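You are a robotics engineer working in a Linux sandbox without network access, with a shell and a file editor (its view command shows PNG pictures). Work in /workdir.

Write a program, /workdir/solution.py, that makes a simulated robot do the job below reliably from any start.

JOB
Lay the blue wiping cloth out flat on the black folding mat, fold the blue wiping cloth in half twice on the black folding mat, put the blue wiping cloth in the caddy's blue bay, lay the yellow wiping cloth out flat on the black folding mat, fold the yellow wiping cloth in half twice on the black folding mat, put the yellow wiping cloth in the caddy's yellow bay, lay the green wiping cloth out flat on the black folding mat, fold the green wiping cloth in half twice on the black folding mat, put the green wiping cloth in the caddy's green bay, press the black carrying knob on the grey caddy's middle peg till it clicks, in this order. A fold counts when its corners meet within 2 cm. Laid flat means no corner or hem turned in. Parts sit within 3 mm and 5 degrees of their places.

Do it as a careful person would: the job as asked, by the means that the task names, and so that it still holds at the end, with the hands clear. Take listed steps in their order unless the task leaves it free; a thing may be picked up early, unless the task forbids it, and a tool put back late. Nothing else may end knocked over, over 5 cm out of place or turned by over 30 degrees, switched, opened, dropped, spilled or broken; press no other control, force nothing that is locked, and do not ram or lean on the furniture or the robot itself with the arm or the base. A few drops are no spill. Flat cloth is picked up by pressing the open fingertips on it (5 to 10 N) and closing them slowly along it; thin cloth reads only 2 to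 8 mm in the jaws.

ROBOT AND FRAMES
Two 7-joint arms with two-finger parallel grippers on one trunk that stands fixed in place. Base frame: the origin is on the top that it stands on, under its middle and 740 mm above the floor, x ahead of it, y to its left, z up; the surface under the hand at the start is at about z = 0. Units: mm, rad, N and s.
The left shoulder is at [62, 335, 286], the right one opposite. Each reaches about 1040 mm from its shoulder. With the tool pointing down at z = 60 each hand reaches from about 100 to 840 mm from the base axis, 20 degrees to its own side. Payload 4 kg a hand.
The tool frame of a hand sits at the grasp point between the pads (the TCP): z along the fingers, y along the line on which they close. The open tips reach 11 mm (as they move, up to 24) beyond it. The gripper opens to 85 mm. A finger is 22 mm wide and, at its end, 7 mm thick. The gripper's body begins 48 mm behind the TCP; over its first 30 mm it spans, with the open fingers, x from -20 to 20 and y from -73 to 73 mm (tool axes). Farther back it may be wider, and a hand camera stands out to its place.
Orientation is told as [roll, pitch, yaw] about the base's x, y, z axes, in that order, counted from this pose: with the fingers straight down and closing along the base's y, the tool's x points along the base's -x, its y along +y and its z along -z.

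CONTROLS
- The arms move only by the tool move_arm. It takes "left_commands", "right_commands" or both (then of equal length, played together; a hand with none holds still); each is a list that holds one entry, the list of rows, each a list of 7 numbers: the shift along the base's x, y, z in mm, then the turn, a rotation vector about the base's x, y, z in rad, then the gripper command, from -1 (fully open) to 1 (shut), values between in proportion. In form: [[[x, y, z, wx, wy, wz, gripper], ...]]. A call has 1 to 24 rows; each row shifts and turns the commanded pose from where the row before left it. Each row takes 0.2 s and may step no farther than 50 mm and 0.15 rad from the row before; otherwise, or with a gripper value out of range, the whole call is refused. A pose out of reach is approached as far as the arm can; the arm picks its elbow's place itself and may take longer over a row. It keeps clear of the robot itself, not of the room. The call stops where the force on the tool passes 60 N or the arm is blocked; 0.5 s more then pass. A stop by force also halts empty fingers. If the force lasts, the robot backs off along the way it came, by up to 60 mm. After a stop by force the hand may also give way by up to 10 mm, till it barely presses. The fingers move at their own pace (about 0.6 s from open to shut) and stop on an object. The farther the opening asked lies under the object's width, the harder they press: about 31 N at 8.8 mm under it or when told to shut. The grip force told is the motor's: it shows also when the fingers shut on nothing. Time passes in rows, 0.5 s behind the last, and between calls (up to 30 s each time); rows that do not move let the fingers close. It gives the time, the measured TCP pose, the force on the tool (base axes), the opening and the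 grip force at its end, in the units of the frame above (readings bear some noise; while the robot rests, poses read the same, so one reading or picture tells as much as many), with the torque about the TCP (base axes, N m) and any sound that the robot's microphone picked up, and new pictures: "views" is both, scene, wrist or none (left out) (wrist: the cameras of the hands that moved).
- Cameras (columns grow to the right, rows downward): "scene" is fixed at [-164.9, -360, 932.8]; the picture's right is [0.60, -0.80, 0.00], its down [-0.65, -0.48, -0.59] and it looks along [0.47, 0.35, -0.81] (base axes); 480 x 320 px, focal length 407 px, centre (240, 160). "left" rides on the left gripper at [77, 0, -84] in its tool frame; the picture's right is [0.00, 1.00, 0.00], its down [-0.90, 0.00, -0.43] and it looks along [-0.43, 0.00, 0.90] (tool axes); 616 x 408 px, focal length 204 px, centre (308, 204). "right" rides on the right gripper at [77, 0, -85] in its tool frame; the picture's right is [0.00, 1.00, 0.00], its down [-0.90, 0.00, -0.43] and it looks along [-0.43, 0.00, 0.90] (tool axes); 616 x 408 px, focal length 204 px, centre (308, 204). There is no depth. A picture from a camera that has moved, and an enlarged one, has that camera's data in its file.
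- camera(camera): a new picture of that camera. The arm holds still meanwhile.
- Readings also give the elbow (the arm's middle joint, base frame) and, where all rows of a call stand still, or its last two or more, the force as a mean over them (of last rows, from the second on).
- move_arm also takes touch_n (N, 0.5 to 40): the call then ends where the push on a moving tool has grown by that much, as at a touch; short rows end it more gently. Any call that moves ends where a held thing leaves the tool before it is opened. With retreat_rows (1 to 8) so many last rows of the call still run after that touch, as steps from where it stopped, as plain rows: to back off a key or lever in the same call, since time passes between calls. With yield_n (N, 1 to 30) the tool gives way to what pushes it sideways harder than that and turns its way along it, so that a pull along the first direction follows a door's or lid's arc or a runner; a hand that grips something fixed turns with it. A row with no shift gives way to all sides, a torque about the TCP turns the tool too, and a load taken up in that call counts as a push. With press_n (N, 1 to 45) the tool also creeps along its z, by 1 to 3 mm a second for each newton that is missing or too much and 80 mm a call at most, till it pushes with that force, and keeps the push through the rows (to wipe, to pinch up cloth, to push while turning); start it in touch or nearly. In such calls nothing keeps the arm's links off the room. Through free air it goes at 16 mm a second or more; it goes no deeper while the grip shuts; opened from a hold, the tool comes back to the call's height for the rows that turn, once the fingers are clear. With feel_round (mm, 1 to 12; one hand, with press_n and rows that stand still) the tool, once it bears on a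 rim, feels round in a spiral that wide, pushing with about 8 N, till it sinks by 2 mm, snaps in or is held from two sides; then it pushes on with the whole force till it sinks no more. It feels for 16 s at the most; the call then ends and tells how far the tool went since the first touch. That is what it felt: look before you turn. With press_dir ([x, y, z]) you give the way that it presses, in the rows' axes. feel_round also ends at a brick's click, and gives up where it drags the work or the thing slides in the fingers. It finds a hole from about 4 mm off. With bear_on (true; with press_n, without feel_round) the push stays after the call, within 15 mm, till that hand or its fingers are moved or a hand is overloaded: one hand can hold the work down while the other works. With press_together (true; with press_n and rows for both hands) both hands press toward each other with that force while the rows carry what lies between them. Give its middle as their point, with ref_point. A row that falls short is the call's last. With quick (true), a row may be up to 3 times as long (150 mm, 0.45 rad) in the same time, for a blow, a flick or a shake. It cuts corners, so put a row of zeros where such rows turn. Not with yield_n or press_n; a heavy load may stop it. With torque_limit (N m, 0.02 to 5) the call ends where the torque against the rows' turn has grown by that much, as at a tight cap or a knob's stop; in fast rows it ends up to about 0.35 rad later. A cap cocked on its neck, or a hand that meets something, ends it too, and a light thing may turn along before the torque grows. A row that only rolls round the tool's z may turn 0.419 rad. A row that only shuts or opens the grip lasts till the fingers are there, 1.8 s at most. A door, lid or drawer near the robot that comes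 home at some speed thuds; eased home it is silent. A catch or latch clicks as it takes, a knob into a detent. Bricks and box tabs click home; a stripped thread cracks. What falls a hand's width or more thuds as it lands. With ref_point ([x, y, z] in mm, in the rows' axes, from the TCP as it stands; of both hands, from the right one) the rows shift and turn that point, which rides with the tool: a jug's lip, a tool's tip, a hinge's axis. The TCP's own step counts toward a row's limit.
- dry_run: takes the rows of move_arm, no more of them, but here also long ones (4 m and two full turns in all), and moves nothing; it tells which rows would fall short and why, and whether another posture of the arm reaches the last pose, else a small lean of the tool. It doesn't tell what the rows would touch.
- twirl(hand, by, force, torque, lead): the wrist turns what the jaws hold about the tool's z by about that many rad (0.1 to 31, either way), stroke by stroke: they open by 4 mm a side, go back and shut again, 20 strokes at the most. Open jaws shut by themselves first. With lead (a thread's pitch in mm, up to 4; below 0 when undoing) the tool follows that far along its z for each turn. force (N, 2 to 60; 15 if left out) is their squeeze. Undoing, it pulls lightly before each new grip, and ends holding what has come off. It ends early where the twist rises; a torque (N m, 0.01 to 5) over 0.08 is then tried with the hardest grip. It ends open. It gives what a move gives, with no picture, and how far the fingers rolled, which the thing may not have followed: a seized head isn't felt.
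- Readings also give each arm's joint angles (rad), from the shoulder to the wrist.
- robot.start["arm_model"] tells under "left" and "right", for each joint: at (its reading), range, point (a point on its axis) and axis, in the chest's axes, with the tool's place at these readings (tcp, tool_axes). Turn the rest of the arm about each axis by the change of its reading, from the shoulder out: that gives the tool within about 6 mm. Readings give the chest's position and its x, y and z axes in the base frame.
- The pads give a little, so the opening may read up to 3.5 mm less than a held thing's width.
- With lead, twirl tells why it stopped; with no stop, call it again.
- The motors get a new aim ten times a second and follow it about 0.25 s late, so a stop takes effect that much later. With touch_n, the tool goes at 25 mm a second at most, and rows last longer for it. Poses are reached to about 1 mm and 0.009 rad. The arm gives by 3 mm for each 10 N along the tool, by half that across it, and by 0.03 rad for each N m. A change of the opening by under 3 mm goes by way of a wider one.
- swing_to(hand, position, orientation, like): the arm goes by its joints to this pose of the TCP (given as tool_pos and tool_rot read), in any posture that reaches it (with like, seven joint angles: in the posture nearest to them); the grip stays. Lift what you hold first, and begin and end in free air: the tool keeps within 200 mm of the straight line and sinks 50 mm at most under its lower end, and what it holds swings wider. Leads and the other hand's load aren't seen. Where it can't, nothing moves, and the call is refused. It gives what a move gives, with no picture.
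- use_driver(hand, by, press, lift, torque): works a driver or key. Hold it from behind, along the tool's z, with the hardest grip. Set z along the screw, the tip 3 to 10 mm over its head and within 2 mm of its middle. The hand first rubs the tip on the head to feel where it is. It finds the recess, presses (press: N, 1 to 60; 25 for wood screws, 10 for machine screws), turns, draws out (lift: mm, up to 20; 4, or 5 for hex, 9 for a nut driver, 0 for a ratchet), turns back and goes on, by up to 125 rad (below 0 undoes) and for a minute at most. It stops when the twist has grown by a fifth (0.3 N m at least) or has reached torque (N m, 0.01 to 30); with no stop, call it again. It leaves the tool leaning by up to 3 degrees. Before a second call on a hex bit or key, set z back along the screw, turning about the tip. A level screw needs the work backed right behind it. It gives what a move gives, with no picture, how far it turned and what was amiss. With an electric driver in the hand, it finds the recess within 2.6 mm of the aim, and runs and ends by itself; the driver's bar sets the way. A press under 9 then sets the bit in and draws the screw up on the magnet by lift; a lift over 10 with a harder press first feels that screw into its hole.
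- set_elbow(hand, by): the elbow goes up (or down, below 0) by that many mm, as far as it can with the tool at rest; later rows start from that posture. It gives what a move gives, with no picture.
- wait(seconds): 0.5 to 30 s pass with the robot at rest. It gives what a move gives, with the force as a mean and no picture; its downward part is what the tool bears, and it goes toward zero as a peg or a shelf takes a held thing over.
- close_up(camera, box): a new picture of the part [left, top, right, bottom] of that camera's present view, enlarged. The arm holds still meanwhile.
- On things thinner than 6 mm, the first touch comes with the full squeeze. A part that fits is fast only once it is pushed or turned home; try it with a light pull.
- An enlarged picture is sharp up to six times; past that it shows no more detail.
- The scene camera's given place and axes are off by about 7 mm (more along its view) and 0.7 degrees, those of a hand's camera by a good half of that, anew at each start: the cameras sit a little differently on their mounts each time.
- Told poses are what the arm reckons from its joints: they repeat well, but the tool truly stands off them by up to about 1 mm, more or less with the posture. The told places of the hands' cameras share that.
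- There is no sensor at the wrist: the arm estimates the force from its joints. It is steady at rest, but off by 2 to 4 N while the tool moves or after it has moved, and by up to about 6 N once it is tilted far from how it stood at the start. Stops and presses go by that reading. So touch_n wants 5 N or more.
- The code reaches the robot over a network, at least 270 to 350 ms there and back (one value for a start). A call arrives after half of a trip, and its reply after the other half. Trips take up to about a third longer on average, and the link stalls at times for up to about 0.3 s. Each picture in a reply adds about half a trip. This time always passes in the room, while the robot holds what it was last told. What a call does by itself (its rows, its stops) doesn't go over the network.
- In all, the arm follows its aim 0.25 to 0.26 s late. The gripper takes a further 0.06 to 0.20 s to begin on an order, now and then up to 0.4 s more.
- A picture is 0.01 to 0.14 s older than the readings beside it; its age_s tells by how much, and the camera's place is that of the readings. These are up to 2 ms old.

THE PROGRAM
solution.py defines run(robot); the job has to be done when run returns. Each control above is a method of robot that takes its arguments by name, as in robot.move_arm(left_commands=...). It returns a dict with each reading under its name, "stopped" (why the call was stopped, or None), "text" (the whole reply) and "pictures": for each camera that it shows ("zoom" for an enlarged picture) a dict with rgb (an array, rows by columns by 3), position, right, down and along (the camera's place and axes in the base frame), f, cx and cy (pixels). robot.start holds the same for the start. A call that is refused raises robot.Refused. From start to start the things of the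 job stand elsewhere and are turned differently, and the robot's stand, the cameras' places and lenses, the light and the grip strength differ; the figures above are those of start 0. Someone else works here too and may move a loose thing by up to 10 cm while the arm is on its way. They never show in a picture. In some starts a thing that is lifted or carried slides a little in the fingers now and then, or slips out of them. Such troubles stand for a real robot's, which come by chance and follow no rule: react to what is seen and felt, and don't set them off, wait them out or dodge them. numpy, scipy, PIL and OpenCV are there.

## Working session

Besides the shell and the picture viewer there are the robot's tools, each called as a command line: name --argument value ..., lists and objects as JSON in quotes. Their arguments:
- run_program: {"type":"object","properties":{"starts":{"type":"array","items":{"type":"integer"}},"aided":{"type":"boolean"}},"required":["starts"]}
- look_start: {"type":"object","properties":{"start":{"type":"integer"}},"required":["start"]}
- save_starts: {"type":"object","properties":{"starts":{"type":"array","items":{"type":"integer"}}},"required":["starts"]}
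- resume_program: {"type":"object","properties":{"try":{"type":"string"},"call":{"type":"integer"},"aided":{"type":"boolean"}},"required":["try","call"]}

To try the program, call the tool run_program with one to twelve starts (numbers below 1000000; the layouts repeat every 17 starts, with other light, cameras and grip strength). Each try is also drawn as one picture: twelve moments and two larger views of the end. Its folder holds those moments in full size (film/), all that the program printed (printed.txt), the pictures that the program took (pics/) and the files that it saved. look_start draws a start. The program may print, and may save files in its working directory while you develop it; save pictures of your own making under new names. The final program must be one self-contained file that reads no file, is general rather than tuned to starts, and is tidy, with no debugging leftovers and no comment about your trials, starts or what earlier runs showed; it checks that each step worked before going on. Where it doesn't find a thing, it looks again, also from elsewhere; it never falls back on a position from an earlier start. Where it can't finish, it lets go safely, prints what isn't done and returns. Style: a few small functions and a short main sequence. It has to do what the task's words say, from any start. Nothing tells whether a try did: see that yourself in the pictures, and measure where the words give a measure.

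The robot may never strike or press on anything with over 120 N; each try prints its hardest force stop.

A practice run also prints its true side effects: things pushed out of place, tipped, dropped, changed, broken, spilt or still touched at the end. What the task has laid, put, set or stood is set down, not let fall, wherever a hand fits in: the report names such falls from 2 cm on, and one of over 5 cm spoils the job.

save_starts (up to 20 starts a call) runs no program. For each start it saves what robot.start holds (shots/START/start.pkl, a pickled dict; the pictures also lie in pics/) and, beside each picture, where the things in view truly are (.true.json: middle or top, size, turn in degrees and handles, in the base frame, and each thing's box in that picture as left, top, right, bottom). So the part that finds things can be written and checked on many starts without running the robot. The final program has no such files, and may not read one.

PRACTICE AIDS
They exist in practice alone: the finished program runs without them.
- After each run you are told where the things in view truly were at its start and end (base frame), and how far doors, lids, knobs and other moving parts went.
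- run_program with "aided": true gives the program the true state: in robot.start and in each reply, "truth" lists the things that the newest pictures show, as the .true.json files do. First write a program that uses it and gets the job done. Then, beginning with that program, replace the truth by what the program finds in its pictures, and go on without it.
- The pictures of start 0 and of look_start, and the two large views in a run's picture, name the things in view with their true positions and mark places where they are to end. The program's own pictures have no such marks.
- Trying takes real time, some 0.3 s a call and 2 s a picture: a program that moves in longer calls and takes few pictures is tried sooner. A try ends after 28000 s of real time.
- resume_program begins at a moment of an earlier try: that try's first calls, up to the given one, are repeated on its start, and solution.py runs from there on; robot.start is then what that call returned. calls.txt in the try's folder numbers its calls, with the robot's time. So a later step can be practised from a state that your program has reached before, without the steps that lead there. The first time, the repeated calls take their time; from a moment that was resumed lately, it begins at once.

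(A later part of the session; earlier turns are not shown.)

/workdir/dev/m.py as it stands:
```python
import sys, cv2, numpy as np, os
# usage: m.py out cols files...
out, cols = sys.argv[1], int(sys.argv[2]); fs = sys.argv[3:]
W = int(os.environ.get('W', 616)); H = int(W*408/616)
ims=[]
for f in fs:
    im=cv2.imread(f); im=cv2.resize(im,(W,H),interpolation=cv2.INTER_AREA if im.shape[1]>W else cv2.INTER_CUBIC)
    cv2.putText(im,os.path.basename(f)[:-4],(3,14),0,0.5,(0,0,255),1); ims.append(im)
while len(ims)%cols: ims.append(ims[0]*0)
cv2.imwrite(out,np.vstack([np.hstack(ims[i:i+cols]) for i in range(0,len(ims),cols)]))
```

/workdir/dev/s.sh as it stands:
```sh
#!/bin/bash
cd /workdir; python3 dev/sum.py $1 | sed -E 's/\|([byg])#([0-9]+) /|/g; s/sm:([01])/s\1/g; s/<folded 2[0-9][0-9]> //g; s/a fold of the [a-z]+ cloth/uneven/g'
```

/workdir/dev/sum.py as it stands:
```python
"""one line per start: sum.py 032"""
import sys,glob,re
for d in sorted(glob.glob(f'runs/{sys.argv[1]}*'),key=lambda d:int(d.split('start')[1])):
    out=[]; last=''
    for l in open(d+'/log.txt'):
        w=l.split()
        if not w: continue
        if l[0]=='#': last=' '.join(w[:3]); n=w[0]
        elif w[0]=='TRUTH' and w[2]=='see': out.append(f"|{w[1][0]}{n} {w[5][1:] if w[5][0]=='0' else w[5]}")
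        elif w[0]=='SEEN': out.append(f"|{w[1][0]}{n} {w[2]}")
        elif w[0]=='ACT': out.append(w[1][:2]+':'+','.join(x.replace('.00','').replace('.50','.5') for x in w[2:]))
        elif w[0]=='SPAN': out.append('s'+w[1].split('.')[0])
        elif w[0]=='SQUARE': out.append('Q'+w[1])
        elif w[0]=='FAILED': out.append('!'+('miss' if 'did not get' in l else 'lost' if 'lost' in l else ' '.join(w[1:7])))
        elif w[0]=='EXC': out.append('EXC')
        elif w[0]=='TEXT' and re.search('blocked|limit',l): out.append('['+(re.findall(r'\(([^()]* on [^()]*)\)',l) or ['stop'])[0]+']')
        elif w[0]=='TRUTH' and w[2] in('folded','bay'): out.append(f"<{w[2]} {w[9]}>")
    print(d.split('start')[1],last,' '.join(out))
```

View /workdir/v/a.png

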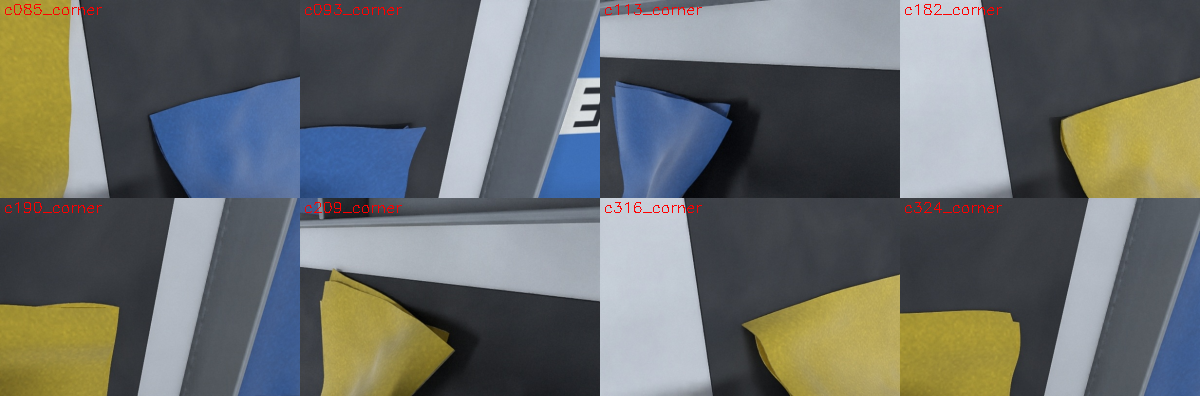

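```bash
cd /workdir; dev/s.sh 089 | sed 's/li:10,1/L/g; s/ s\([0-9][0-9][0-9]\)/\1/g; s/ |/|/g' | grep "^2 \|^8 \|^11 \|^23 "; grep -h "SQUARE" runs/089_start2/log.txt | cut -c1-175 | sed -n '3,4p;10,24p'
```

```text
2 #471 [1951] t=1266.6|.44 L203|.63 L181|.88 Q2 to:3,13,1|.88 Q4 s1|.95 Q4 s0|.96 Q4 s1|.99 Q4 L193|.85 Q2 L194|.93 Q2 L !lost|.93 Q3 s0|.98 Q3 to:2,10,1|.98 Q3 s0|.98 Q4 s1|.99 Q3 un:2,10,1|.97 Q3 s0|.99 Q3 L208|.93 Q2 L191|.92 Q2 to:3,13,1|.94 Q2 s1|.96 Q2 L180 !the blue cloth would not lie|.92 Q3 to:2,13,1|.93 Q3 s0|.96 Q3 L206|.95 L177|.92 Q4 s0|.94 Q4 s1|.96 Q3 to:2,9,0|.96 Q3 s0|.96 Q3 L203|.94 Q3 L127|.68 L196|.95 Q2 L155|.87 Q3 to:1,18,1|.87 Q3 s0|.87 Q4 s1|.93 Q3 to:3,9,1|.93 Q3 s1|.94 Q3 L192|.90 Q3 L181|.92 Q2 L171 !the blue cloth would not lie|.95
8 #457 [2315] t=1269.2|.44 L138|.67 L184|.94 Q3 s1|.96 Q3 s0|1.00 Q4 fo:1.5 [stop] !a move was stopped: stopped in|.26 L127|.27 L210 !lost|.21 dr:60|.26 L150|.34 L147|.65 L191|.86 Q4 L199|.86 Q1 L167|.92 Q3 to:3,27,1|.96 Q4 s1|.96 Q4 s0|.95 Q4 fo:3 <folded 36> !uneven|.26 dr:60|.31 L137|.36 dr:60|.44 L139|.59 L142|.81 L171|.91 Q2 L195|.93 Q2 L195|.92 Q1 s1|.92 Q2 s0|.95 Q2 un:0,10,0|.94 Q3 un:2,12,0|.96
11 #491 [2387] t=1269.9|.40 L !lost|.45 L154|.85 L128|.92 Q3 L191|.94 Q3 s0|.96 Q4 s1|.96 Q4 s0|.99 Q4 fo:3 <folded 11> st:10,20,56 <bay 15>|.46 dr:60|.52 L195|.84 Q3 L171|.80 Q3 L179|.94 Q3 L !lost|.25 dr:60|.30 L163|.60 L173 !lost|.17 dr:60|.23 dr:60|.19 dr:60|.19 dr:60|.30 L !lost|.30 L !lost|.39 L !lost|.39 L !lost|.36 L !lost|.30 L !lost|.28 L !lost|.27 L !lost !the yellow cloth would not lie|.30 L !lost|.25 dr:60 !lost|.29 dr:60 !lost|.46 L !lost|.34 L !lost|.37
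23 #468 [2413] t=1265.8|.32 L217|.61 L201|.95 Q3 s1|1.00 Q4 fo:1.5 <folded 7> st:13,20,42 <bay 24>|.43 dr:60|.43 L181|.70 L192|.77 L191|.90 Q3 s1|.94 Q4 s0|.93 Q3 L !lost|.95 Q2 L204|.89 Q3 L192|.88 Q3 s1|.81 Q4 s0|.92 Q3 to:3,17,1|.92 Q4 s1|.85 Q3 un:3,11,1|.87 L195|.81 Q3 L160|.90 Q3 L201|.90 Q2 to:3,15,1|.91 Q3 s1|.92 L202 !the yellow cloth would not lie|.92 Q2 s0|.88 Q4 s1|.97 Q3 to:3,4,0|.96 Q4 s0|.93 Q3 to:2,36,1|.94 Q3 s1|1.00 Q4 fo:1.5 !a corner of the yellow cloth|.50 L !lost|.49 L207|.45
   SQUARE 4 [247,247,229,238] [336,343] [4,1,16,2] 0.98 0.17 dent 3.85 [[84,1,1,3],[88,2,1,8],[95,1,3,3],[110,1,8,7]]
   SQUARE 4 [248,249,232,240] [345,340] [1,13,1,6] 0.98 0.14 dent 3.51 [[86,1,-1,2],[94,1,2,6],[84,3,-1,6],[106,2,9,8]]
   SQUARE 3 [250,242,240,242] [344,344] [5.16,6.58,2.04,4.26] 1.00 0.20 dent 7.05 [[86,3,1,5],[94,2,5,4],[111,2,13,15],[84,3,1,2]]
   SQUARE 4 [249,242,230,238] [334,344] [2,3,13,5] 1.00 0.18 dent 7.43 [[86,2,1,4],[95,2,6,4],[110,2,9,13],[90,2,1,2]]
   SQUARE 3 [248,247,244,242] [344,350] [2.44,4.64,2.55,2.34] 1.01 0.17 dent 6.85 [[92,1,1,3],[95,2,4,2],[113,2,11,14],[84,2,-1,3]]
   SQUARE 3 [250,248,242,240] [344,349] [7,14,7,8] 1.01 0.23 dent 5.99 [[86,2,0,4],[97,2,4,2],[112,2,14,17],[89,2,0,2]]
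   SQUARE 3 [252,247,242,244] [347,350] [3,6,3,9] 1.01 0.18 dent 5.75 [[90,1,2,3],[98,2,4,3],[116,2,14,16],[83,2,0,2]]
   SQUARE 2 [252,202,247,238] [323,340] [17,33,19,4] 0.96 0.19 dent 6.47 [[152,0,2,24],[109,2,4,3],[116,2,9,7],[90,2,4,3]]
   SQUARE 2 [235,214,248,232] [340,318] [33,7,5,32] 0.95 0.13 dent 5.83 [[84,3,1,5],[141,0,4,11],[85,2,-4,9],[106,0,13,23]]
   SQUARE 2 [242,219,252,236] [343,328] [33,4,5,24] 0.96 0.13 dent 3.47 [[91,2,4,2],[145,0,9,13],[71,3,-8,12],[117,1,9,19]]
   SQUARE 2 [245,231,249,240] [337,346] [21,9,10,2] 0.97 0.09 dent 2.46 [[87,2,1,2],[138,1,17,25],[94,3,3,5],[111,1,11,20]]
   SQUARE 3 [245,235,251,229] [337,342] [29,9,17,36] 0.95 0.16 dent 3.10 [[107,1,5,4],[75,3,-2,6],[109,2,14,15],[91,2,-0,5]]
   SQUARE 3 [244,236,250,255] [355,341] [30,13,36,36] 0.96 0.10 dent 4.69 [[111,1,4,4],[76,3,-4,9],[128,1,34,42],[93,2,-1,6]]
   SQUARE 3 [249,239,245,246] [351,340] [4,10,9,5] 0.99 0.14 dent 4.84 [[98,2,5,3],[77,3,-1,7],[126,1,25,35],[91,2,-1,5]]
   SQUARE 4 [246,232,248,221] [330,340] [37,13,16,48] 0.94 0.12 dent 2.51 [[90,0,0,6],[80,2,1,2],[108,3,7,5],[94,1,-0,2]]
   SQUARE 4 [248,233,251,229] [344,337] [2,14,2,16] 0.95 0.10 dent 2.49 [[85,1,0,3],[80,2,-2,4],[99,3,4,2],[93,2,-0,3]]
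   SQUARE 3 [249,246,241,237] [342,346] [11,15,7,2] 0.98 0.11 dent 2.86 [[93,1,1,4],[84,2,1,6],[141,1,9,11],[92,2,0,2]]
```

```bash
cd /workdir; sed -n 75,210p src/b_see.py
```

```text
    for ring in plan.outlines(plan.coloured(colour), 5000):
        box = Box(cv2.convexHull(np.float32(ring))[:, 0])
        if 100 < box.size.min() and box.size.max() < 125 and box.filled > 0.9:
            return box
    return None


def find_disc(plan, radius, darker, allowed):
    """The middle of the best round edge; of a dark thing, only the side away from the camera shows."""
    light = cv2.GaussianBlur(np.log(plan.rgb.mean(2) + 10), (0, 0), 0.7)
    slope = np.dstack(np.gradient(light if darker else -light)[::-1])
    away = plan.points - plan.picture["position"][:2]
    total, count = 0.0, 0.0
    for way in map(heading, np.linspace(0, 2 * np.pi, 24, endpoint=False)):
        edge = (slope @ way) ** 3 / (length(slope) ** 3 + 0.012 ** 3) * plan.seen
        shows = (away @ way > -0.4 * length(away)) | (not darker)
        total += shows * cv2.warpAffine(edge, np.c_[np.eye(2), -radius * way], edge.shape)
        count += shows
    score = cv2.GaussianBlur(total / count, (0, 0), 0.8) * allowed
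    dbg('disc', score.max())  #D
    if score.max() < 0.4:
        return None
    best = plan.points[np.unravel_index(score.argmax(), score.shape)]
    near = length(plan.points - best) < 3
    return np.average(plan.points[near], axis=0, weights=np.maximum(score[near], 0) ** 4)


def find_knob(picture, centre, half):
    plan = Plan(picture, centre, half, z=51)
    small, large = (cv2.getStructuringElement(cv2.MORPH_ELLIPSE, (size, size)) for size in (23, 71))
    value = cv2.GaussianBlur(plan.value, (0, 0), 1.5)
    spot = cv2.morphologyEx(value, cv2.MORPH_CLOSE, large) / (cv2.dilate(value, small) + 1) * plan.seen
    spot *= cv2.blur(plan.saturation, (15, 15)) < 0.35
    dbg('spot', spot.max())  #D
    return find_disc(plan, 17.7, True, spot > max(1.2, spot.max() ** 0.6))


def find_peg(picture, centre, half):
    return find_disc(Plan(picture, centre, half, z=WALL), 11.6, False, True)


def fit_line(points):
    middle = points.mean(0)
    way = np.linalg.svd(points - middle, full_matrices=False)[2][0]
    way *= np.sign(way @ (points[-1] - points[0]))
    return middle, way, abs(cross(points - middle, way)).max()


def meeting_point(ring, index, offsets):
    """Where the outline's stretches on both sides of a point would meet, their directions, and how bent they are."""
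    (p, u, bent_p), (q, v, bent_q) = (fit_line(ring.take(index + side * offsets, 0, mode="wrap")) for side in (1, -1))
    return p + u * cross(q - p, v) / max(cross(u, v), 0.1), u, v, max(bent_p, bent_q)


class Corner:
    """A bend in a cloth's outline, and how much it looks like one of the cloth's own corners."""

    def __init__(self, cloth, index, turns):
        ring = cloth.ring
        meeting, u, v, bent = meeting_point(ring, index, np.arange(3, 21))
        blunt, angle = length(ring - meeting).min(), np.degrees(np.arccos(np.clip(u @ v, -1, 1)))
        self.index, self.point = index, meeting if blunt < 4 else ring[index]
        runs = [9 + np.argmax(np.r_[abs(turns.take(index + side * np.arange(9, 240), mode="wrap")) > 0.42, True])
                for side in (1, -1)]
        doubt = (min(abs(angle - 87) / 14, 2.0 if angle < 87 else 5.0) + max(blunt - 2, 0) / 3 + bent
                 + 8 * cloth.roughness(ring[index], 42) + 40 / (min(runs) + 20))
        self.trust = 1 / (1 + np.exp(doubt - 3))
        ideal, u, v, _ = meeting_point(ring, index, np.arange(45, 100))
        self.inward, near = unit(u + v), ring.take(index + np.arange(-60, 61), 0, mode="wrap")
        depths = (near - ideal) @ self.inward
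        self.missing = depths.min()
        self.sharp = 68 < angle < 112 and blunt < 4 and self.missing < 11
        front = near[depths < self.missing + 7].mean(0)
        self.front = self.point if self.sharp else front - ((front - ideal) @ self.inward - self.missing) * self.inward
        self.ideal = self.point if self.sharp else ideal
        self.feat = [angle, blunt, self.missing, length(ideal - self.point)]  #D


class Cloth:
    """A cloth as seen from above."""

    def __init__(self, plan, ring):
        self.ring, self.box, self.spread = ring, Box(ring), area(ring) / SIDE ** 2
        mask = cv2.fillPoly(np.zeros(plan.seen.shape, np.uint8), [np.int32(np.round(ring - plan.origin))], 1)
        self.centre = plan.points[mask > 0].mean(0)
        self.whole = plan.seen[cv2.dilate(mask, np.ones((5, 5))) > 0].all()
        weight, inner = np.float32(cv2.erode(mask, np.ones((3, 3)))), cv2.erode(mask, np.ones((7, 7))) > 0
        fine, coarse = (cv2.GaussianBlur(np.log(plan.rgb + 15) * weight[..., None], (0, 0), blur)[inner]
                        / cv2.GaussianBlur(weight, (0, 0), blur)[inner][:, None] for blur in (1.2, 4))
        self.creases = np.c_[plan.points[inner], abs(fine - coarse).max(1)]
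        before, after = ring - np.roll(ring, 8, 0), np.roll(ring, -8, 0) - ring
        turns = np.arctan2(cross(before, after), (before * after).sum(1))
        self.corners = [Corner(self, i, turns) for i in np.flatnonzero(turns > 0.5)
                        if turns[i] >= turns.take(range(i - 9, i + 10), mode="wrap").max()]

    def farthest(self, way):
        return self.ring[(self.ring @ way).argmax()]

    def nearest(self, place):
        return self.ring[length(self.ring - place).argmin()]

    def roughness(self, place, radius):
        near = self.creases[length(self.creases[:, :2] - place) < radius, 2]
        return np.percentile(np.r_[near, 1.0], 95)

    def shows_flap(self, corner):
        return self.roughness(corner.front, max(corner.missing, 14) + 8) > 0.065

    def dent(self, corners):
        """The deepest dent in the hems between these corners, as (depth, point, inward)."""
        dents = []
        for first, last in zip(corners, corners[1:] + corners[:1]):
            hem = np.roll(self.ring, -first.index, 0)[4:(last.index - first.index) % len(self.ring) - 3]
            inward = across(unit(last.point - first.point))
            for reach in (18, 30):
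                depths = (hem[reach:-reach] - (hem[:-2 * reach] + hem[2 * reach:]) / 2) @ inward
                dents.append((depths.max(), hem[reach + depths.argmax()], inward))
        return max(dents, key=lambda dent: dent[0])

    def square(self):
        """The four corners, anticlockwise, if the cloth lies nearly open."""
        if self.spread < 0.72 or len(self.corners) < 4:
            return None
        best = max(itertools.combinations(self.corners, 4), key=lambda four: area([one.point for one in four]))
        points = np.array([corner.point for corner in best])
        sides = length(points - np.roll(points, 1, 0))
        return list(best) if 180 < sides.min() and sides.max() < 256 and area(points) > 0.85 * area(self.ring) else None

    def grip(self, index):
        """Where to pinch the edge at this point of the outline, and which way the edge runs there."""
        middle, way, _ = fit_line(self.ring.take(range(index - 11, index + 12), 0, mode="wrap"))
        return middle + 18 * across(way), way
```

```bash
cd /workdir; awk '/^#/{n=substr($1,2)+0} n>=215 && n<=330' runs/089_start11/log.txt | grep "PINCHED\|LOST\|TRUTH\|TEXT\|ACT" | sed 's/the commanded.*//' | cut -c1-130 | head -48; fs=$(ls runs/089_start11/c*yellow_see.jpg | sed -n '6,40p' | awk 'NR%3==1' | head -8); f2=$(ls runs/089_start2/c*blue_see.jpg | sed -n '6,7p;12,16p;27p'); W=300 python3 dev/m.py v/a.png 4 $fs $f2
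```

```text
   TRUTH yellow see [[471,-190,3],[483,-11,3],[253,17,3],[277,-157,31]] open 0.80 top 31 spread 300 c [369,-72,6] t 574
   ACT lift 10 1
   PINCHED [6.4,6.4] [2.1,2]
   TRUTH yellow up [[420,-194,287],[420,-134,58],[453,93,103],[425,27,308]] open 0.12 top 308 spread 288 c [426,-43,191] t 600
   TRUTH yellow see [[250,-190,10],[488,-151,3],[458,81,1],[241,21,30]] open 0.94 top 30 spread 341 c [355,-53,4] t 622
   ACT lift 10 1
   PINCHED [6,2] [2,18]
   LOST [0,2] [15,18]
   TRUTH yellow see [[389,-190,3],[395,-202,8],[379,-253,24],[479,-146,3]] open 0.25 top 51 spread 146 c [442,-172,16] t 663
   ACT draw 60
   PINCHED [12] [17]
   TRUTH yellow up [[465,-164,91],[464,-203,220],[433,-249,273],[485,-241,140]] open 0.15 top 334 spread 90 c [492,-198,223] t 681
   TRUTH yellow see [[337,-14,3],[289,-2,3],[241,-48,3],[343,-82,3]] open 0.30 top 51 spread 107 c [326,-4,17] t 692
   ACT lift 10 1
   PINCHED [2.4,7.1] [20,4]
   TRUTH yellow up [[370,-146,183],[446,-8,129],[419,1,281],[405,-148,247]] open 0.19 top 307 spread 157 c [421,-88,240] t 711
   TRUTH yellow see [[313,-149,3],[442,-29,16],[239,-11,3],[286,-127,3]] open 0.60 top 32 spread 203 c [308,-92,9] t 732
   ACT lift 10 1
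   PINCHED [2.4,2.8] [6,20]
   TEXT stopped in row 5 (left hand): the held thing left the tool; 
   TRUTH yellow up [[273,-206,276],[264,-129,147],[276,-179,96],[297,-228,143]] open 0.14 top 302 spread 104 c [273,-188,209] t 75
   LOST [0,2.8] [0,20]
   TRUTH yellow see [[291,-199,16],[295,-176,12],[258,-183,8],[276,-246,2]] open 0.17 top 48 spread 72 c [280,-216,16] t 776
   ACT draw 60
   PINCHED [2.8] [19]
   TRUTH yellow up [[485,-198,285],[521,-207,267],[512,-253,187],[494,-256,245]] open 0.14 top 335 spread 61 c [478,-224,271] t 78
   TRUTH yellow see [[269,15,5],[317,-22,7],[335,-71,18],[279,-53,7]] open 0.23 top 60 spread 108 c [268,-14,18] t 797
   ACT draw 60
   PINCHED [7.1] [2.4]
   TRUTH yellow up [[476,-201,205],[538,-177,212],[486,-240,315],[434,-188,141]] open 0.12 top 336 spread 104 c [476,-182,235] t 8
   TRUTH yellow see [[276,-18,10],[315,25,24],[250,-12,29],[255,-20,4]] open 0.19 top 50 spread 75 c [258,13,15] t 821
   ACT draw 60
   PINCHED [3.2] [20]
   TRUTH yellow up [[536,-213,187],[556,-211,252],[488,-235,302],[432,-218,176]] open 0.15 top 344 spread 124 c [484,-209,258] t 8
   TRUTH yellow see [[363,-9,5],[349,20,39],[275,-27,34],[235,-34,4]] open 0.19 top 48 spread 130 c [278,4,16] t 848
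   ACT draw 60
   PINCHED [2.8] [9]
   TRUTH yellow up [[488,-223,315],[455,-180,332],[418,-127,121],[524,-200,108]] open 0.13 top 332 spread 128 c [480,-198,201] t 8
   TRUTH yellow see [[259,18,28],[250,73,1],[316,-24,4],[398,-46,3]] open 0.30 top 45 spread 189 c [333,-14,14] t 877
   ACT lift 10 1
```

View /workdir/v/a.png

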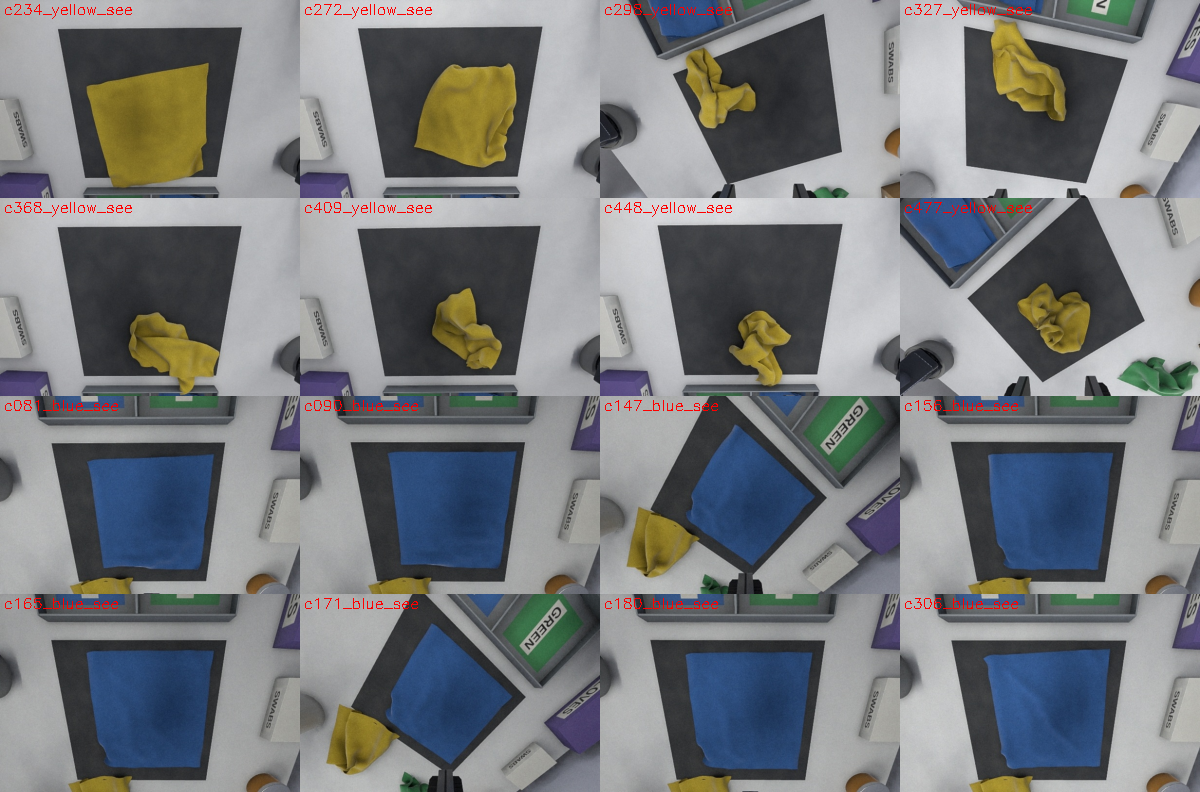

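```bash
cd /workdir; cat > dev/t17.py <<'E'
import glob,sys,re,numpy as np,collections
C=collections.defaultdict(lambda:[0,0]); ev=[]
for d in sorted(sum((glob.glob(f'runs/{a}*') for a in sys.argv[1:]),[])):
    k=None
    for l in open(d+'/log.txt'):
        w=l.split()
        if l[0]=='#': n=int(w[0][1:]); last=l
        if w[0]=='TRUTH' and w[2]=='see': op=float(w[5]); k=None
        if w[0]=='ACT': act=w[1]; span=''
        if w[0]=='SPAN': span=w[1][:3]
        if w[0]=='PINCHED' and act=='lift':
            o,f=eval(w[1]),eval(w[2]); k=n; keys=[(('<3.5','<5.5','<9','big')[np.searchsorted([3.5,5.5,9],a)],'weak' if b<8 else 'firm', op>.7) for a,b in zip(o,f)]
            for q in keys: C[q][0]+=1
        if w[0]=='LOST' and k:
            for i,a in enumerate(eval(w[1])):
                if a<.35: C[keys[i]][1]+=1; ev.append(f"{d[6:8]}:{d.split('start')[1]} op{op} {'LR'[i]} {o[i]}/{f[i]} +{n-k} {span}")
            k=None
for q in sorted(C): print(q,C[q])
print('; '.join(ev))
E
python3 dev/t17.py 084 085 088 089 090; awk '/^#/{n=substr($1,2)+0} n>=236 && n<=246' runs/089_start11/log.txt | cut -c1-170
```

```text
#236 [1132] t=630.6 move_  r=[468,-137,114] y-3.0 F[0,-1,0] o=44.0/0.0 e[256,-218]
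#237 [1136] t=637.7 swing  l=[267,123,174] y-3.0 F[0,-1,0] o=44.0/0.0 e[128,303]
#238 [1138] t=640.7 move_  l=[267,-170,114] y-3.0 F[-1,0,0] o=44.0/0.0 e[224,93]
#239 [1141] t=643.0 move_  l=[267,-172,28] y-3.0 F[0,0,2] o=44.0/0.0 e[243,58] r=[469,-137,28] y-3.0 F[0,0,0] o=44.0/0.1 e[306,-196]
#240 [1147] t=646.1 move_  l=[266,-172,27] y-3.0 F[0,1,7] o=6.0/2.1 e[241,58] r=[469,-136,27] y-3.0 F[0,1,8] o=2.0/18.3 e[306,-196]
   PINCHED [6,2] [2,18]
#241 [1158] t=650.9 move_  l=[420,17,305] y1.6 F[-1,0,0] o=0.0/15.3 e[266,290] r=[419,-189,304] y1.6 F[0,0,-1] o=2.0/18.4 e[129,-271]
   LOST [0,2] [15,18]
   FAILED a hand lost its hold or was stopped on the way
#242 [1165] t=653.3 move_  l=[419,16,94] y1.6 F[0,0,2] o=0.0/15.3 e[341,255] r=[421,-188,94] y1.6 F[0,1,0] o=2.0/17.9 e[227,-201]
#243 [1172] t=656.1 move_  l=[421,16,44] y1.6 F[-1,-1,1] o=0.0/14.8 e[359,238] r=[420,-188,44] y1.6 F[0,0,0] o=2.0/17.8 e[262,-188]
#244 [1176] t=658.9 move_  l=[420,16,144] y1.6 F[0,-2,0] o=44.4/0.0 e[318,268] r=[420,-189,145] y1.6 F[0,0,-1] o=43.5/0.1 e[193,-218]
#245 [1178] t=661.6 swing yellow_see l=[420,200,225] y1.9 F[-1,-1,0] o=44.4/0.1 e[172,313]
#246 [1179] t=663.0 move_ yellow_see r=[360,-69,330] y1.6 F[0,0,0] o=43.5/0.1 e[108,-252]Traceback (most recent call last):
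  File "/workdir/dev/t17.py", line 8, in <module>
    if w[0]=='TRUTH' and w[2]=='see': op=float(w[5]); k=None
       ~^^^
IndexError: list index out of range
```

```bash
cd /workdir; sed -i "s/w=l.split()$/w=l.split() or ['']/" dev/t1[0-9].py; python3 dev/t17.py 084 085 088 089 090
```

```text
('<3.5', 'firm', False) [193, 5]
('<3.5', 'firm', True) [173, 0]
('<3.5', 'weak', False) [69, 3]
('<3.5', 'weak', True) [69, 1]
('<5.5', 'firm', False) [13, 0]
('<5.5', 'firm', True) [4, 0]
('<5.5', 'weak', False) [28, 2]
('<5.5', 'weak', True) [40, 0]
('<9', 'firm', False) [27, 4]
('<9', 'firm', True) [14, 0]
('<9', 'weak', False) [51, 11]
('<9', 'weak', True) [44, 7]
('big', 'firm', False) [13, 1]
('big', 'firm', True) [8, 0]
84:11 op0.93 L 2.4/7.4 +3 210; 84:12 op0.45 R 5.3/5.1 +3 171; 88:0 op0.4 R 7.2/3 +1 ; 88:0 op0.46 R 7.6/4 +1 ; 88:0 op0.56 R 7.6/3 +1 ; 88:13 op0.71 R 6.4/2 +1 ; 88:33 op0.43 R 6.1/2 +1 ; 88:9 op0.92 R 7/5 +1 ; 89:11 op0.4 R 8/6 +1 ; 89:11 op0.94 L 6/2 +1 ; 89:11 op0.6 L 2.4/6 +3 173; 89:11 op0.3 R 7.6/4.7 +1 ; 89:11 op0.3 R 7.1/11 +1 ; 89:11 op0.39 R 2/20 +1 ; 89:11 op0.39 R 2.4/20 +1 ; 89:11 op0.36 R 2/20 +1 ; 89:11 op0.3 R 8/4 +1 ; 89:11 op0.28 R 2/19 +1 ; 89:11 op0.27 R 2/12 +1 ; 89:11 op0.3 L 10/17 +1 ; 89:11 op0.3 R 6/2 +1 ; 89:11 op0.34 L 2.8/2.9 +1 ; 89:14 op0.73 L 6.4/6.5 +1 ; 89:16 op0.29 R 6/4 +1 ; 89:2 op0.93 L 6/2.6 +1 ; 89:23 op0.93 R 8/5.1 +1 ; 89:23 op0.5 R 8/12 +1 ; 89:3 op0.41 R 7.6/8 +1 ; 89:3 op0.55 L 8/8 +1 ; 89:3 op0.93 R 9/4 +1 ; 89:5 op0.42 L 6.4/4.2 +1 ; 89:7 op0.43 R 4/7 +3 249; 89:8 op0.27 R 2.5/5 +3 210; 90:31 op0.4 R 6.6/5.3 +1 
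```

```bash
cd /workdir; python3 - <<'E'
import glob,re
out=[]
for d in sorted(glob.glob('runs/089*'))[:7]:
    L=[l for l in open(d+'/log.txt') if l[0]=='#' or 'PINCHED' in l or 'ACT' in l]
    for i,l in enumerate(L):
        if 'ACT' in l: act=l.split()[1][0]
        if 'PINCHED' in l and i+3<len(L):
            seq=[re.findall(r'o=(\S+)',x) for x in [L[i-1]]+L[i+1:i+4]]
            for h,s in enumerate(seq[0]):
                if 5.5<float(s.split('/')[0])<9.5: out.append(act+':'+'>'.join(q[h] for q in seq if len(q)==len(seq[0])))
print('  '.join(out[:42]))
E
```

```text
l:8.4/6.1>0.0/13.5>0.0/13.1>0.0/13.7  l:8.4/4.1>2.8/17.6>2.8/17.9>2.8/17.6  l:5.6/1.9>2.0/19.3>2.0/20.2>2.0/19.9  l:6.0/2.5>2.0/19.8>2.0/20.4>2.0/19.6  l:6.9/3.4>2.0/19.8>2.0/20.1>2.0/19.7  l:6.4/2.1>2.4/19.1>2.4/19.1>2.4/18.9  l:6.4/2.0>1.5/19.9>1.5/19.6>1.5/19.8  l:6.0/2.1>0.0/15.3>0.0/15.3>0.0/14.8  l:7.1/3.9>2.8/20.0>2.8/19.5>2.8/20.2  d:7.1/2.4>2.8/18.5>2.8/19.1>2.8/19.1  l:7.6/4.7>0.0/11.3>0.0/11.7>0.0/11.3  l:7.1/11.2>0.0/16.3>0.0/16.2>0.0/16.0  l:6.9/2.3>2.0/19.2>2.0/19.6>2.0/20.0  l:7.6/3.3>2.4/18.5>2.0/18.4>2.0/17.9  l:8.8/9.0>2.0/19.1>1.5/20.2>1.5/19.6  l:8.0/4.5>0.0/12.6>0.0/12.7>0.0/12.6  l:7.1/4.1>2.4/19.6>2.4/20.3>2.4/20.1  l:6.9/5.2>3.6/19.5>3.6/19.6>3.6/20.4  l:6.4/2.0>0.0/12.1>44.4/0.0  l:7.1/3.3>2.0/19.6>2.0/20.3>2.0/19.9  l:6.0/3.5>2.0/28.0>2.0/27.3>2.0/28.2  l:6.4/6.5>0.0/23.0>0.0/23.0>0.0/22.4  l:7.6/16.1>1.6/28.4>1.6/28.2>1.6/28.1  d:7.2/4.7>6.8/4.2>6.8/4.0>6.8/4.5  d:6.8/2.7>2.0/28.5>44.0/0.1>44.0/0.1  l:8.0/28.3>2.0/9.8>2.0/10.2>2.0/10.3  d:8.0/30.2>6.0/24.5>44.0/0.2>44.0/0.0  l:8.0/6.6>2.8/29.2>2.8/29.4>2.8/29.2  l:8.8/5.3>2.0/23.8>2.0/24.2>2.0/24.4  l:6.8/21.1>2.8/30.8>2.8/30.8>2.8/30.5  f:7.5/7.5>2.0/31.8>2.0/32.3>2.0/31.5  l:8.4/28.9>3.5/14.6>3.2/13.1>3.2/12.7  l:6.1/4.2>0.0/25.8>0.0/25.8>0.0/25.6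  l:6.7/27.3>6.4/24.5>6.4/25.5  l:8.4/31.0>2.3/12.3>2.3/12.1>2.3/12.3  l:6.4/8.9>2.1/22.4>2.1/22.1>2.1/22.2  l:6.0/2.6>0.0/18.5>0.0/17.9>0.0/17.4  l:6.4/6.2>2.3/22.2>2.3/22.2>2.3/22.0  l:6.0/3.3>2.1/21.6>2.1/21.6>2.1/21.6  l:6.4/3.4>2.1/21.7>2.1/22.4>2.1/21.8  l:8.5/5.6>2.1/18.3>2.1/18.2>2.1/18.2  l:6.0/3.2>2.1/21.8>2.1/21.5>2.1/21.3
```

```bash
cd /workdir; awk '/^#/{n=substr($1,2)+0} n>=340 && n<=491' runs/089_start11/log.txt | grep "TRUTH\|TEXT\|LOST" | sed 's/the commanded.*//; s/ *TRUTH yellow//' | cut -c1-140 | head -24; fs=$(ls runs/089_start11/c*yellow_see.jpg | sed -n '15,22p'); for f in $fs; do python3 -c "
import cv2,sys,numpy as np
i=cv2.imread('$f'); h=cv2.cvtColor(i,cv2.COLOR_BGR2HSV); m=np.uint8((h[...,0]>20)&(h[...,0]<35)&(h[...,1]>120)); n,l,s,c=cv2.connectedComponentsWithStats(m); k=1+s[1:,4].argmax(); r=int(i.shape[0]*.3); x,y=c[k].astype(int); i=cv2.copyMakeBorder(i,r,r,r,r,0); cv2.imwrite('/tmp/'+'$f'.split('/')[-1],i[y:y+2*r,x:x+2*r])"; done; W=260 python3 dev/m.py v/a.png 4 $(for f in $fs; do echo /tmp/$(basename $f); done)
```

```text
 see [[254,78,16],[333,81,24],[335,-10,3],[388,-25,3]] open 0.30 top 38 spread 169 c [323,3,13] t 917
   TEXT stopped in row 5 (right hand): the held thing left the tool; 
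   LOST [2.4,0] [5,16]
 see [[288,58,27],[283,56,2],[334,-53,11],[392,11,3]] open 0.39 top 54 spread 120 c [309,-12,13] t 951
   TEXT stopped in row 7 (right hand): the held thing left the tool; 
   LOST [2,0] [2,13]
 see [[200,57,3],[286,93,31],[334,-45,9],[379,9,3]] open 0.39 top 37 spread 185 c [308,-8,12] t 985
   TEXT stopped in row 9 (right hand): the held thing left the tool; 
   LOST [2,0] [19,17]
 see [[249,52,12],[267,37,3],[311,-99,16],[364,-9,5]] open 0.36 top 44 spread 163 c [310,-39,12] t 1016
   TEXT stopped in row 9 (right hand): the held thing left the tool; 
   LOST [2.4,0] [18,12]
 see [[327,8,64],[287,16,3],[393,-124,3],[347,-17,11]] open 0.30 top 64 spread 175 c [322,-28,13] t 1043
   TEXT stopped in row 8 (right hand): the held thing left the tool; 
   LOST [2,0] [19,13]
 see [[319,26,6],[255,18,19],[332,-140,4],[337,-35,11]] open 0.28 top 56 spread 175 c [309,-35,17] t 1074
   TEXT stopped in row 7 (right hand): the held thing left the tool; 
   LOST [2.4,0] [20,11]
 see [[318,30,6],[280,27,14],[317,-70,11],[343,-37,11]] open 0.27 top 47 spread 103 c [312,-27,15] t 1098
   TEXT stopped in row 6 (right hand): the held thing left the tool; 
   LOST [3.6,0] [20,4]
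 see [[331,15,21],[248,36,4],[319,-76,22],[338,-27,3]] open 0.30 top 50 spread 132 c [295,-17,17] t 1135
   TEXT stopped in row 12 (left hand): the held thing left the tool; 
   LOST [0,0] [15,12]
```

View /workdir/v/a.png

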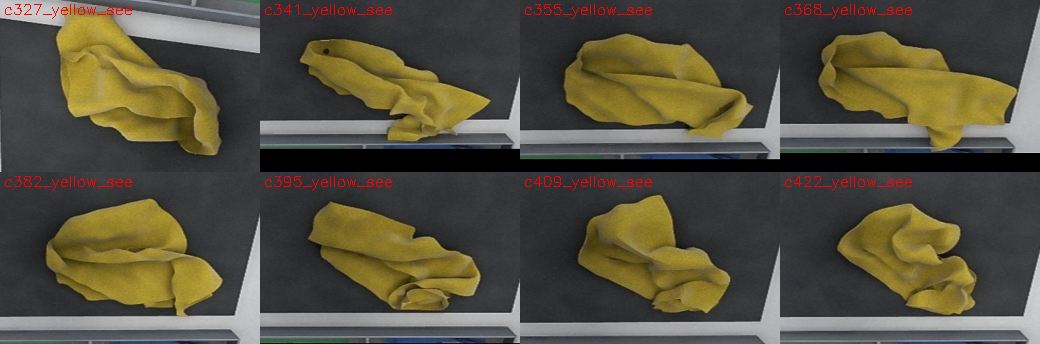

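```bash
cd /workdir; cat > dev/t18.py <<'E'
import sys,numpy as np
out=''
for l in open(sys.argv[1]+'/log.txt'):
    w=l.split() or ['']
    if w[0]=='TRUTH' and w[2]=='see':
        c=np.array(eval(w[3]),float); m=c[:,:2].mean(0); out+=' |'+w[5][1:]
        slot=[int(((c[:,:2]-m)@d).argmax()) for d in ([1,1],[-1,1],[-1,-1],[1,-1])]
    if w[0]=='SQUARE':
        ft=eval(w[-1]); out+=''.join(f" {'ABCD'[slot[i]]}{f[0]:.0f},{f[2]:.0f},z{c[slot[i],2]:.0f}" for i,f in enumerate(ft) if f[0]>104 or f[2]>8)+f' d{float(w[-2]):.0f}'
    if w[0]=='PAIR': out+=' L'+''.join('ABCD'[np.linalg.norm(c[:,:2]-eval(p),axis=1).argmin()] for p in w[3:5])
    if w[0]=='ACT' and w[1]!='lift': out+=' '+w[1][:2]
    if w[0]=='ACT' and w[1]=='fold': out+='\n'
print(out)
E
python3 dev/t18.py runs/089_start2; python3 dev/t18.py runs/089_start23 | sed -n 2p; python3 - <<'E'
import glob
a=[];b=[]
for d in glob.glob('runs/08[89]*')+glob.glob('runs/090*')+glob.glob('runs/084*'):
    n=0
    for l in open(d+'/log.txt'):
        if 'TRUTH' in l and ' see ' in l: n+=1
        if 'ACT fold' in l: a.append(n-1); n=0
    if n: b.append(n)
print(sorted(a),sorted(b))
E
```

```text
 |.44 LCB |.63 LDC |.88 B136,13,z18 d5 to |.88 B112,8,z15 d5 sm |.95 B110,8,z16 d4 sm |.96 B106,9,z15 d4 sm |.99 B107,8,z15 d3 LDC |.85 B112,9,z14 d15 LAD |.93 D153,12,z3 B115,9,z16 d6 LCB |.93 B127,9,z16 d7 sm |.98 B113,11,z12 d7 to |.98 B111,13,z12 d7 sm |.98 B110,9,z13 d7 sm |.99 B113,11,z14 d7 un |.97 B112,14,z10 d6 sm |.99 B116,14,z12 d6 LAD |.93 D152,2,z3 C109,4,z5 B116,9,z15 d6 LBA |.92 B141,4,z6 D106,13,z3 d6 to |.94 B145,9,z5 D117,9,z3 d3 sm |.96 B138,17,z3 D111,11,z3 d2 LCB |.92 D107,5,z3 B109,14,z6 d3 to |.93 D111,4,z3 B128,34,z3 d5 sm |.96 B126,25,z3 d5 LAD |.95 LCB |.92 B108,7,z3 d3 sm |.94 d2 sm |.96 B141,9,z4 d3 to |.96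 B162,14,z4 d3 sm |.96 B153,18,z3 d3 LAD |.94 B151,15,z3 d9 LCB |.68 LDC |.95 D116,4,z20 B125,20,z3 d8 LBA |.87 D121,19,z17 B112,-1,z3 d8 to |.87 B109,-2,z3 d8 sm |.87 B110,1,z3 d4 sm |.93 B119,9,z3 d2 to |.93 B148,9,z3 d5 sm |.94 B146,13,z3 d4 LDC |.90 B139,28,z3 d5 LBA |.92 D120,9,z23 B129,25,z3 d6 LDC |.95
 st |.43 dr |.43 LCD |.70 LAB |.77 LDA |.90 d8 sm |.94 d8 sm |.93 C83,15,z11 d7 LDA |.95 C87,15,z11 d7 LBC |.89 C135,8,z8 B109,6,z4 d5 LAB |.88 C105,-2,z6 d6 sm |.81 B107,7,z3 C110,6,z11 d6 sm |.92 C121,18,z6 d6 to |.92 C108,6,z9 d5 sm |.85 C109,11,z8 d7 un |.87 LAB |.81 C121,10,z12 d6 LCD |.90 C153,20,z16 d4 LAB |.90 B112,8,z17 C104,15,z10 d7 to |.91 D110,5,z15 C122,17,z9 d5 sm |.92 LDA |.92 C119,4,z26 d5 sm |.88 B105,6,z3 d6 sm |.97 C106,-9,z19 D121,4,z12 d9 to |.96 D105,1,z11 d10 sm |.93 C101,37,z18 D105,1,z11 d22 to |.94 C140,19,z17 D111,2,z10 d6 sm |.00 d2 fo
[2, 2, 3, 3, 3, 3, 3, 3, 3, 3, 3, 3, 3, 3, 3, 3, 3, 3, 3, 3, 3, 4, 4, 4, 4, 4, 4, 4, 4, 4, 4, 4, 4, 4, 4, 5, 5, 5, 5, 5, 5, 5, 5, 5, 5, 5, 5, 5, 5, 6, 6, 6, 6, 6, 6, 6, 6, 6, 6, 7, 7, 7, 7, 7, 8, 8, 9, 9, 11, 13, 13, 13, 13, 14, 15, 15, 15, 23, 24, 26] [1, 1, 1, 1, 1, 2, 3, 3, 7, 10, 10, 13, 13, 14, 26, 26, 41]
```

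```bash
cd /workdir; cat > dev/crop.py <<'E'
import pickle,sys,cv2,glob,numpy as np
d,name,k=sys.argv[1],sys.argv[2],int(sys.argv[3]); ims=[]
for n,t,r in pickle.load(open(d+'/log.pkl','rb')):
    if t==name+'_see' and r['pictures']:
        p=r['pictures']['zoom']; c=[x for x in r['truth'] if x['name'].startswith(name)][0]['own_corners'][k]
        v=np.array(c)-p['position']; z=v@p['along']; x=int(p['cx']+p['f']*(v@p['right'])/z); y=int(p['cy']+p['f']*(v@p['down'])/z); R=int(45*p['f']/z)
        i=cv2.copyMakeBorder(cv2.imread(f'{d}/c{n:03d}_{t}.jpg'),R,R,R,R,0)[y:y+2*R,x:x+2*R]
        if not i.size: continue
        i=cv2.resize(i,(200,200),interpolation=cv2.INTER_CUBIC); i=np.uint8(np.clip(i*1.5,0,255)); cv2.putText(i,f'{n} z{c[2]:.0f}',(2,14),0,.5,(0,0,255)); ims.append(i)
ims=[ims[j] for j in eval(sys.argv[4])]
cv2.imwrite('v/a.png',np.vstack([np.hstack(ims[j:j+6]) for j in range(0,len(ims),6)]))
E
python3 dev/crop.py runs/089_start2 blue 1 "range(2,20)"
```

```text
(no output)
```

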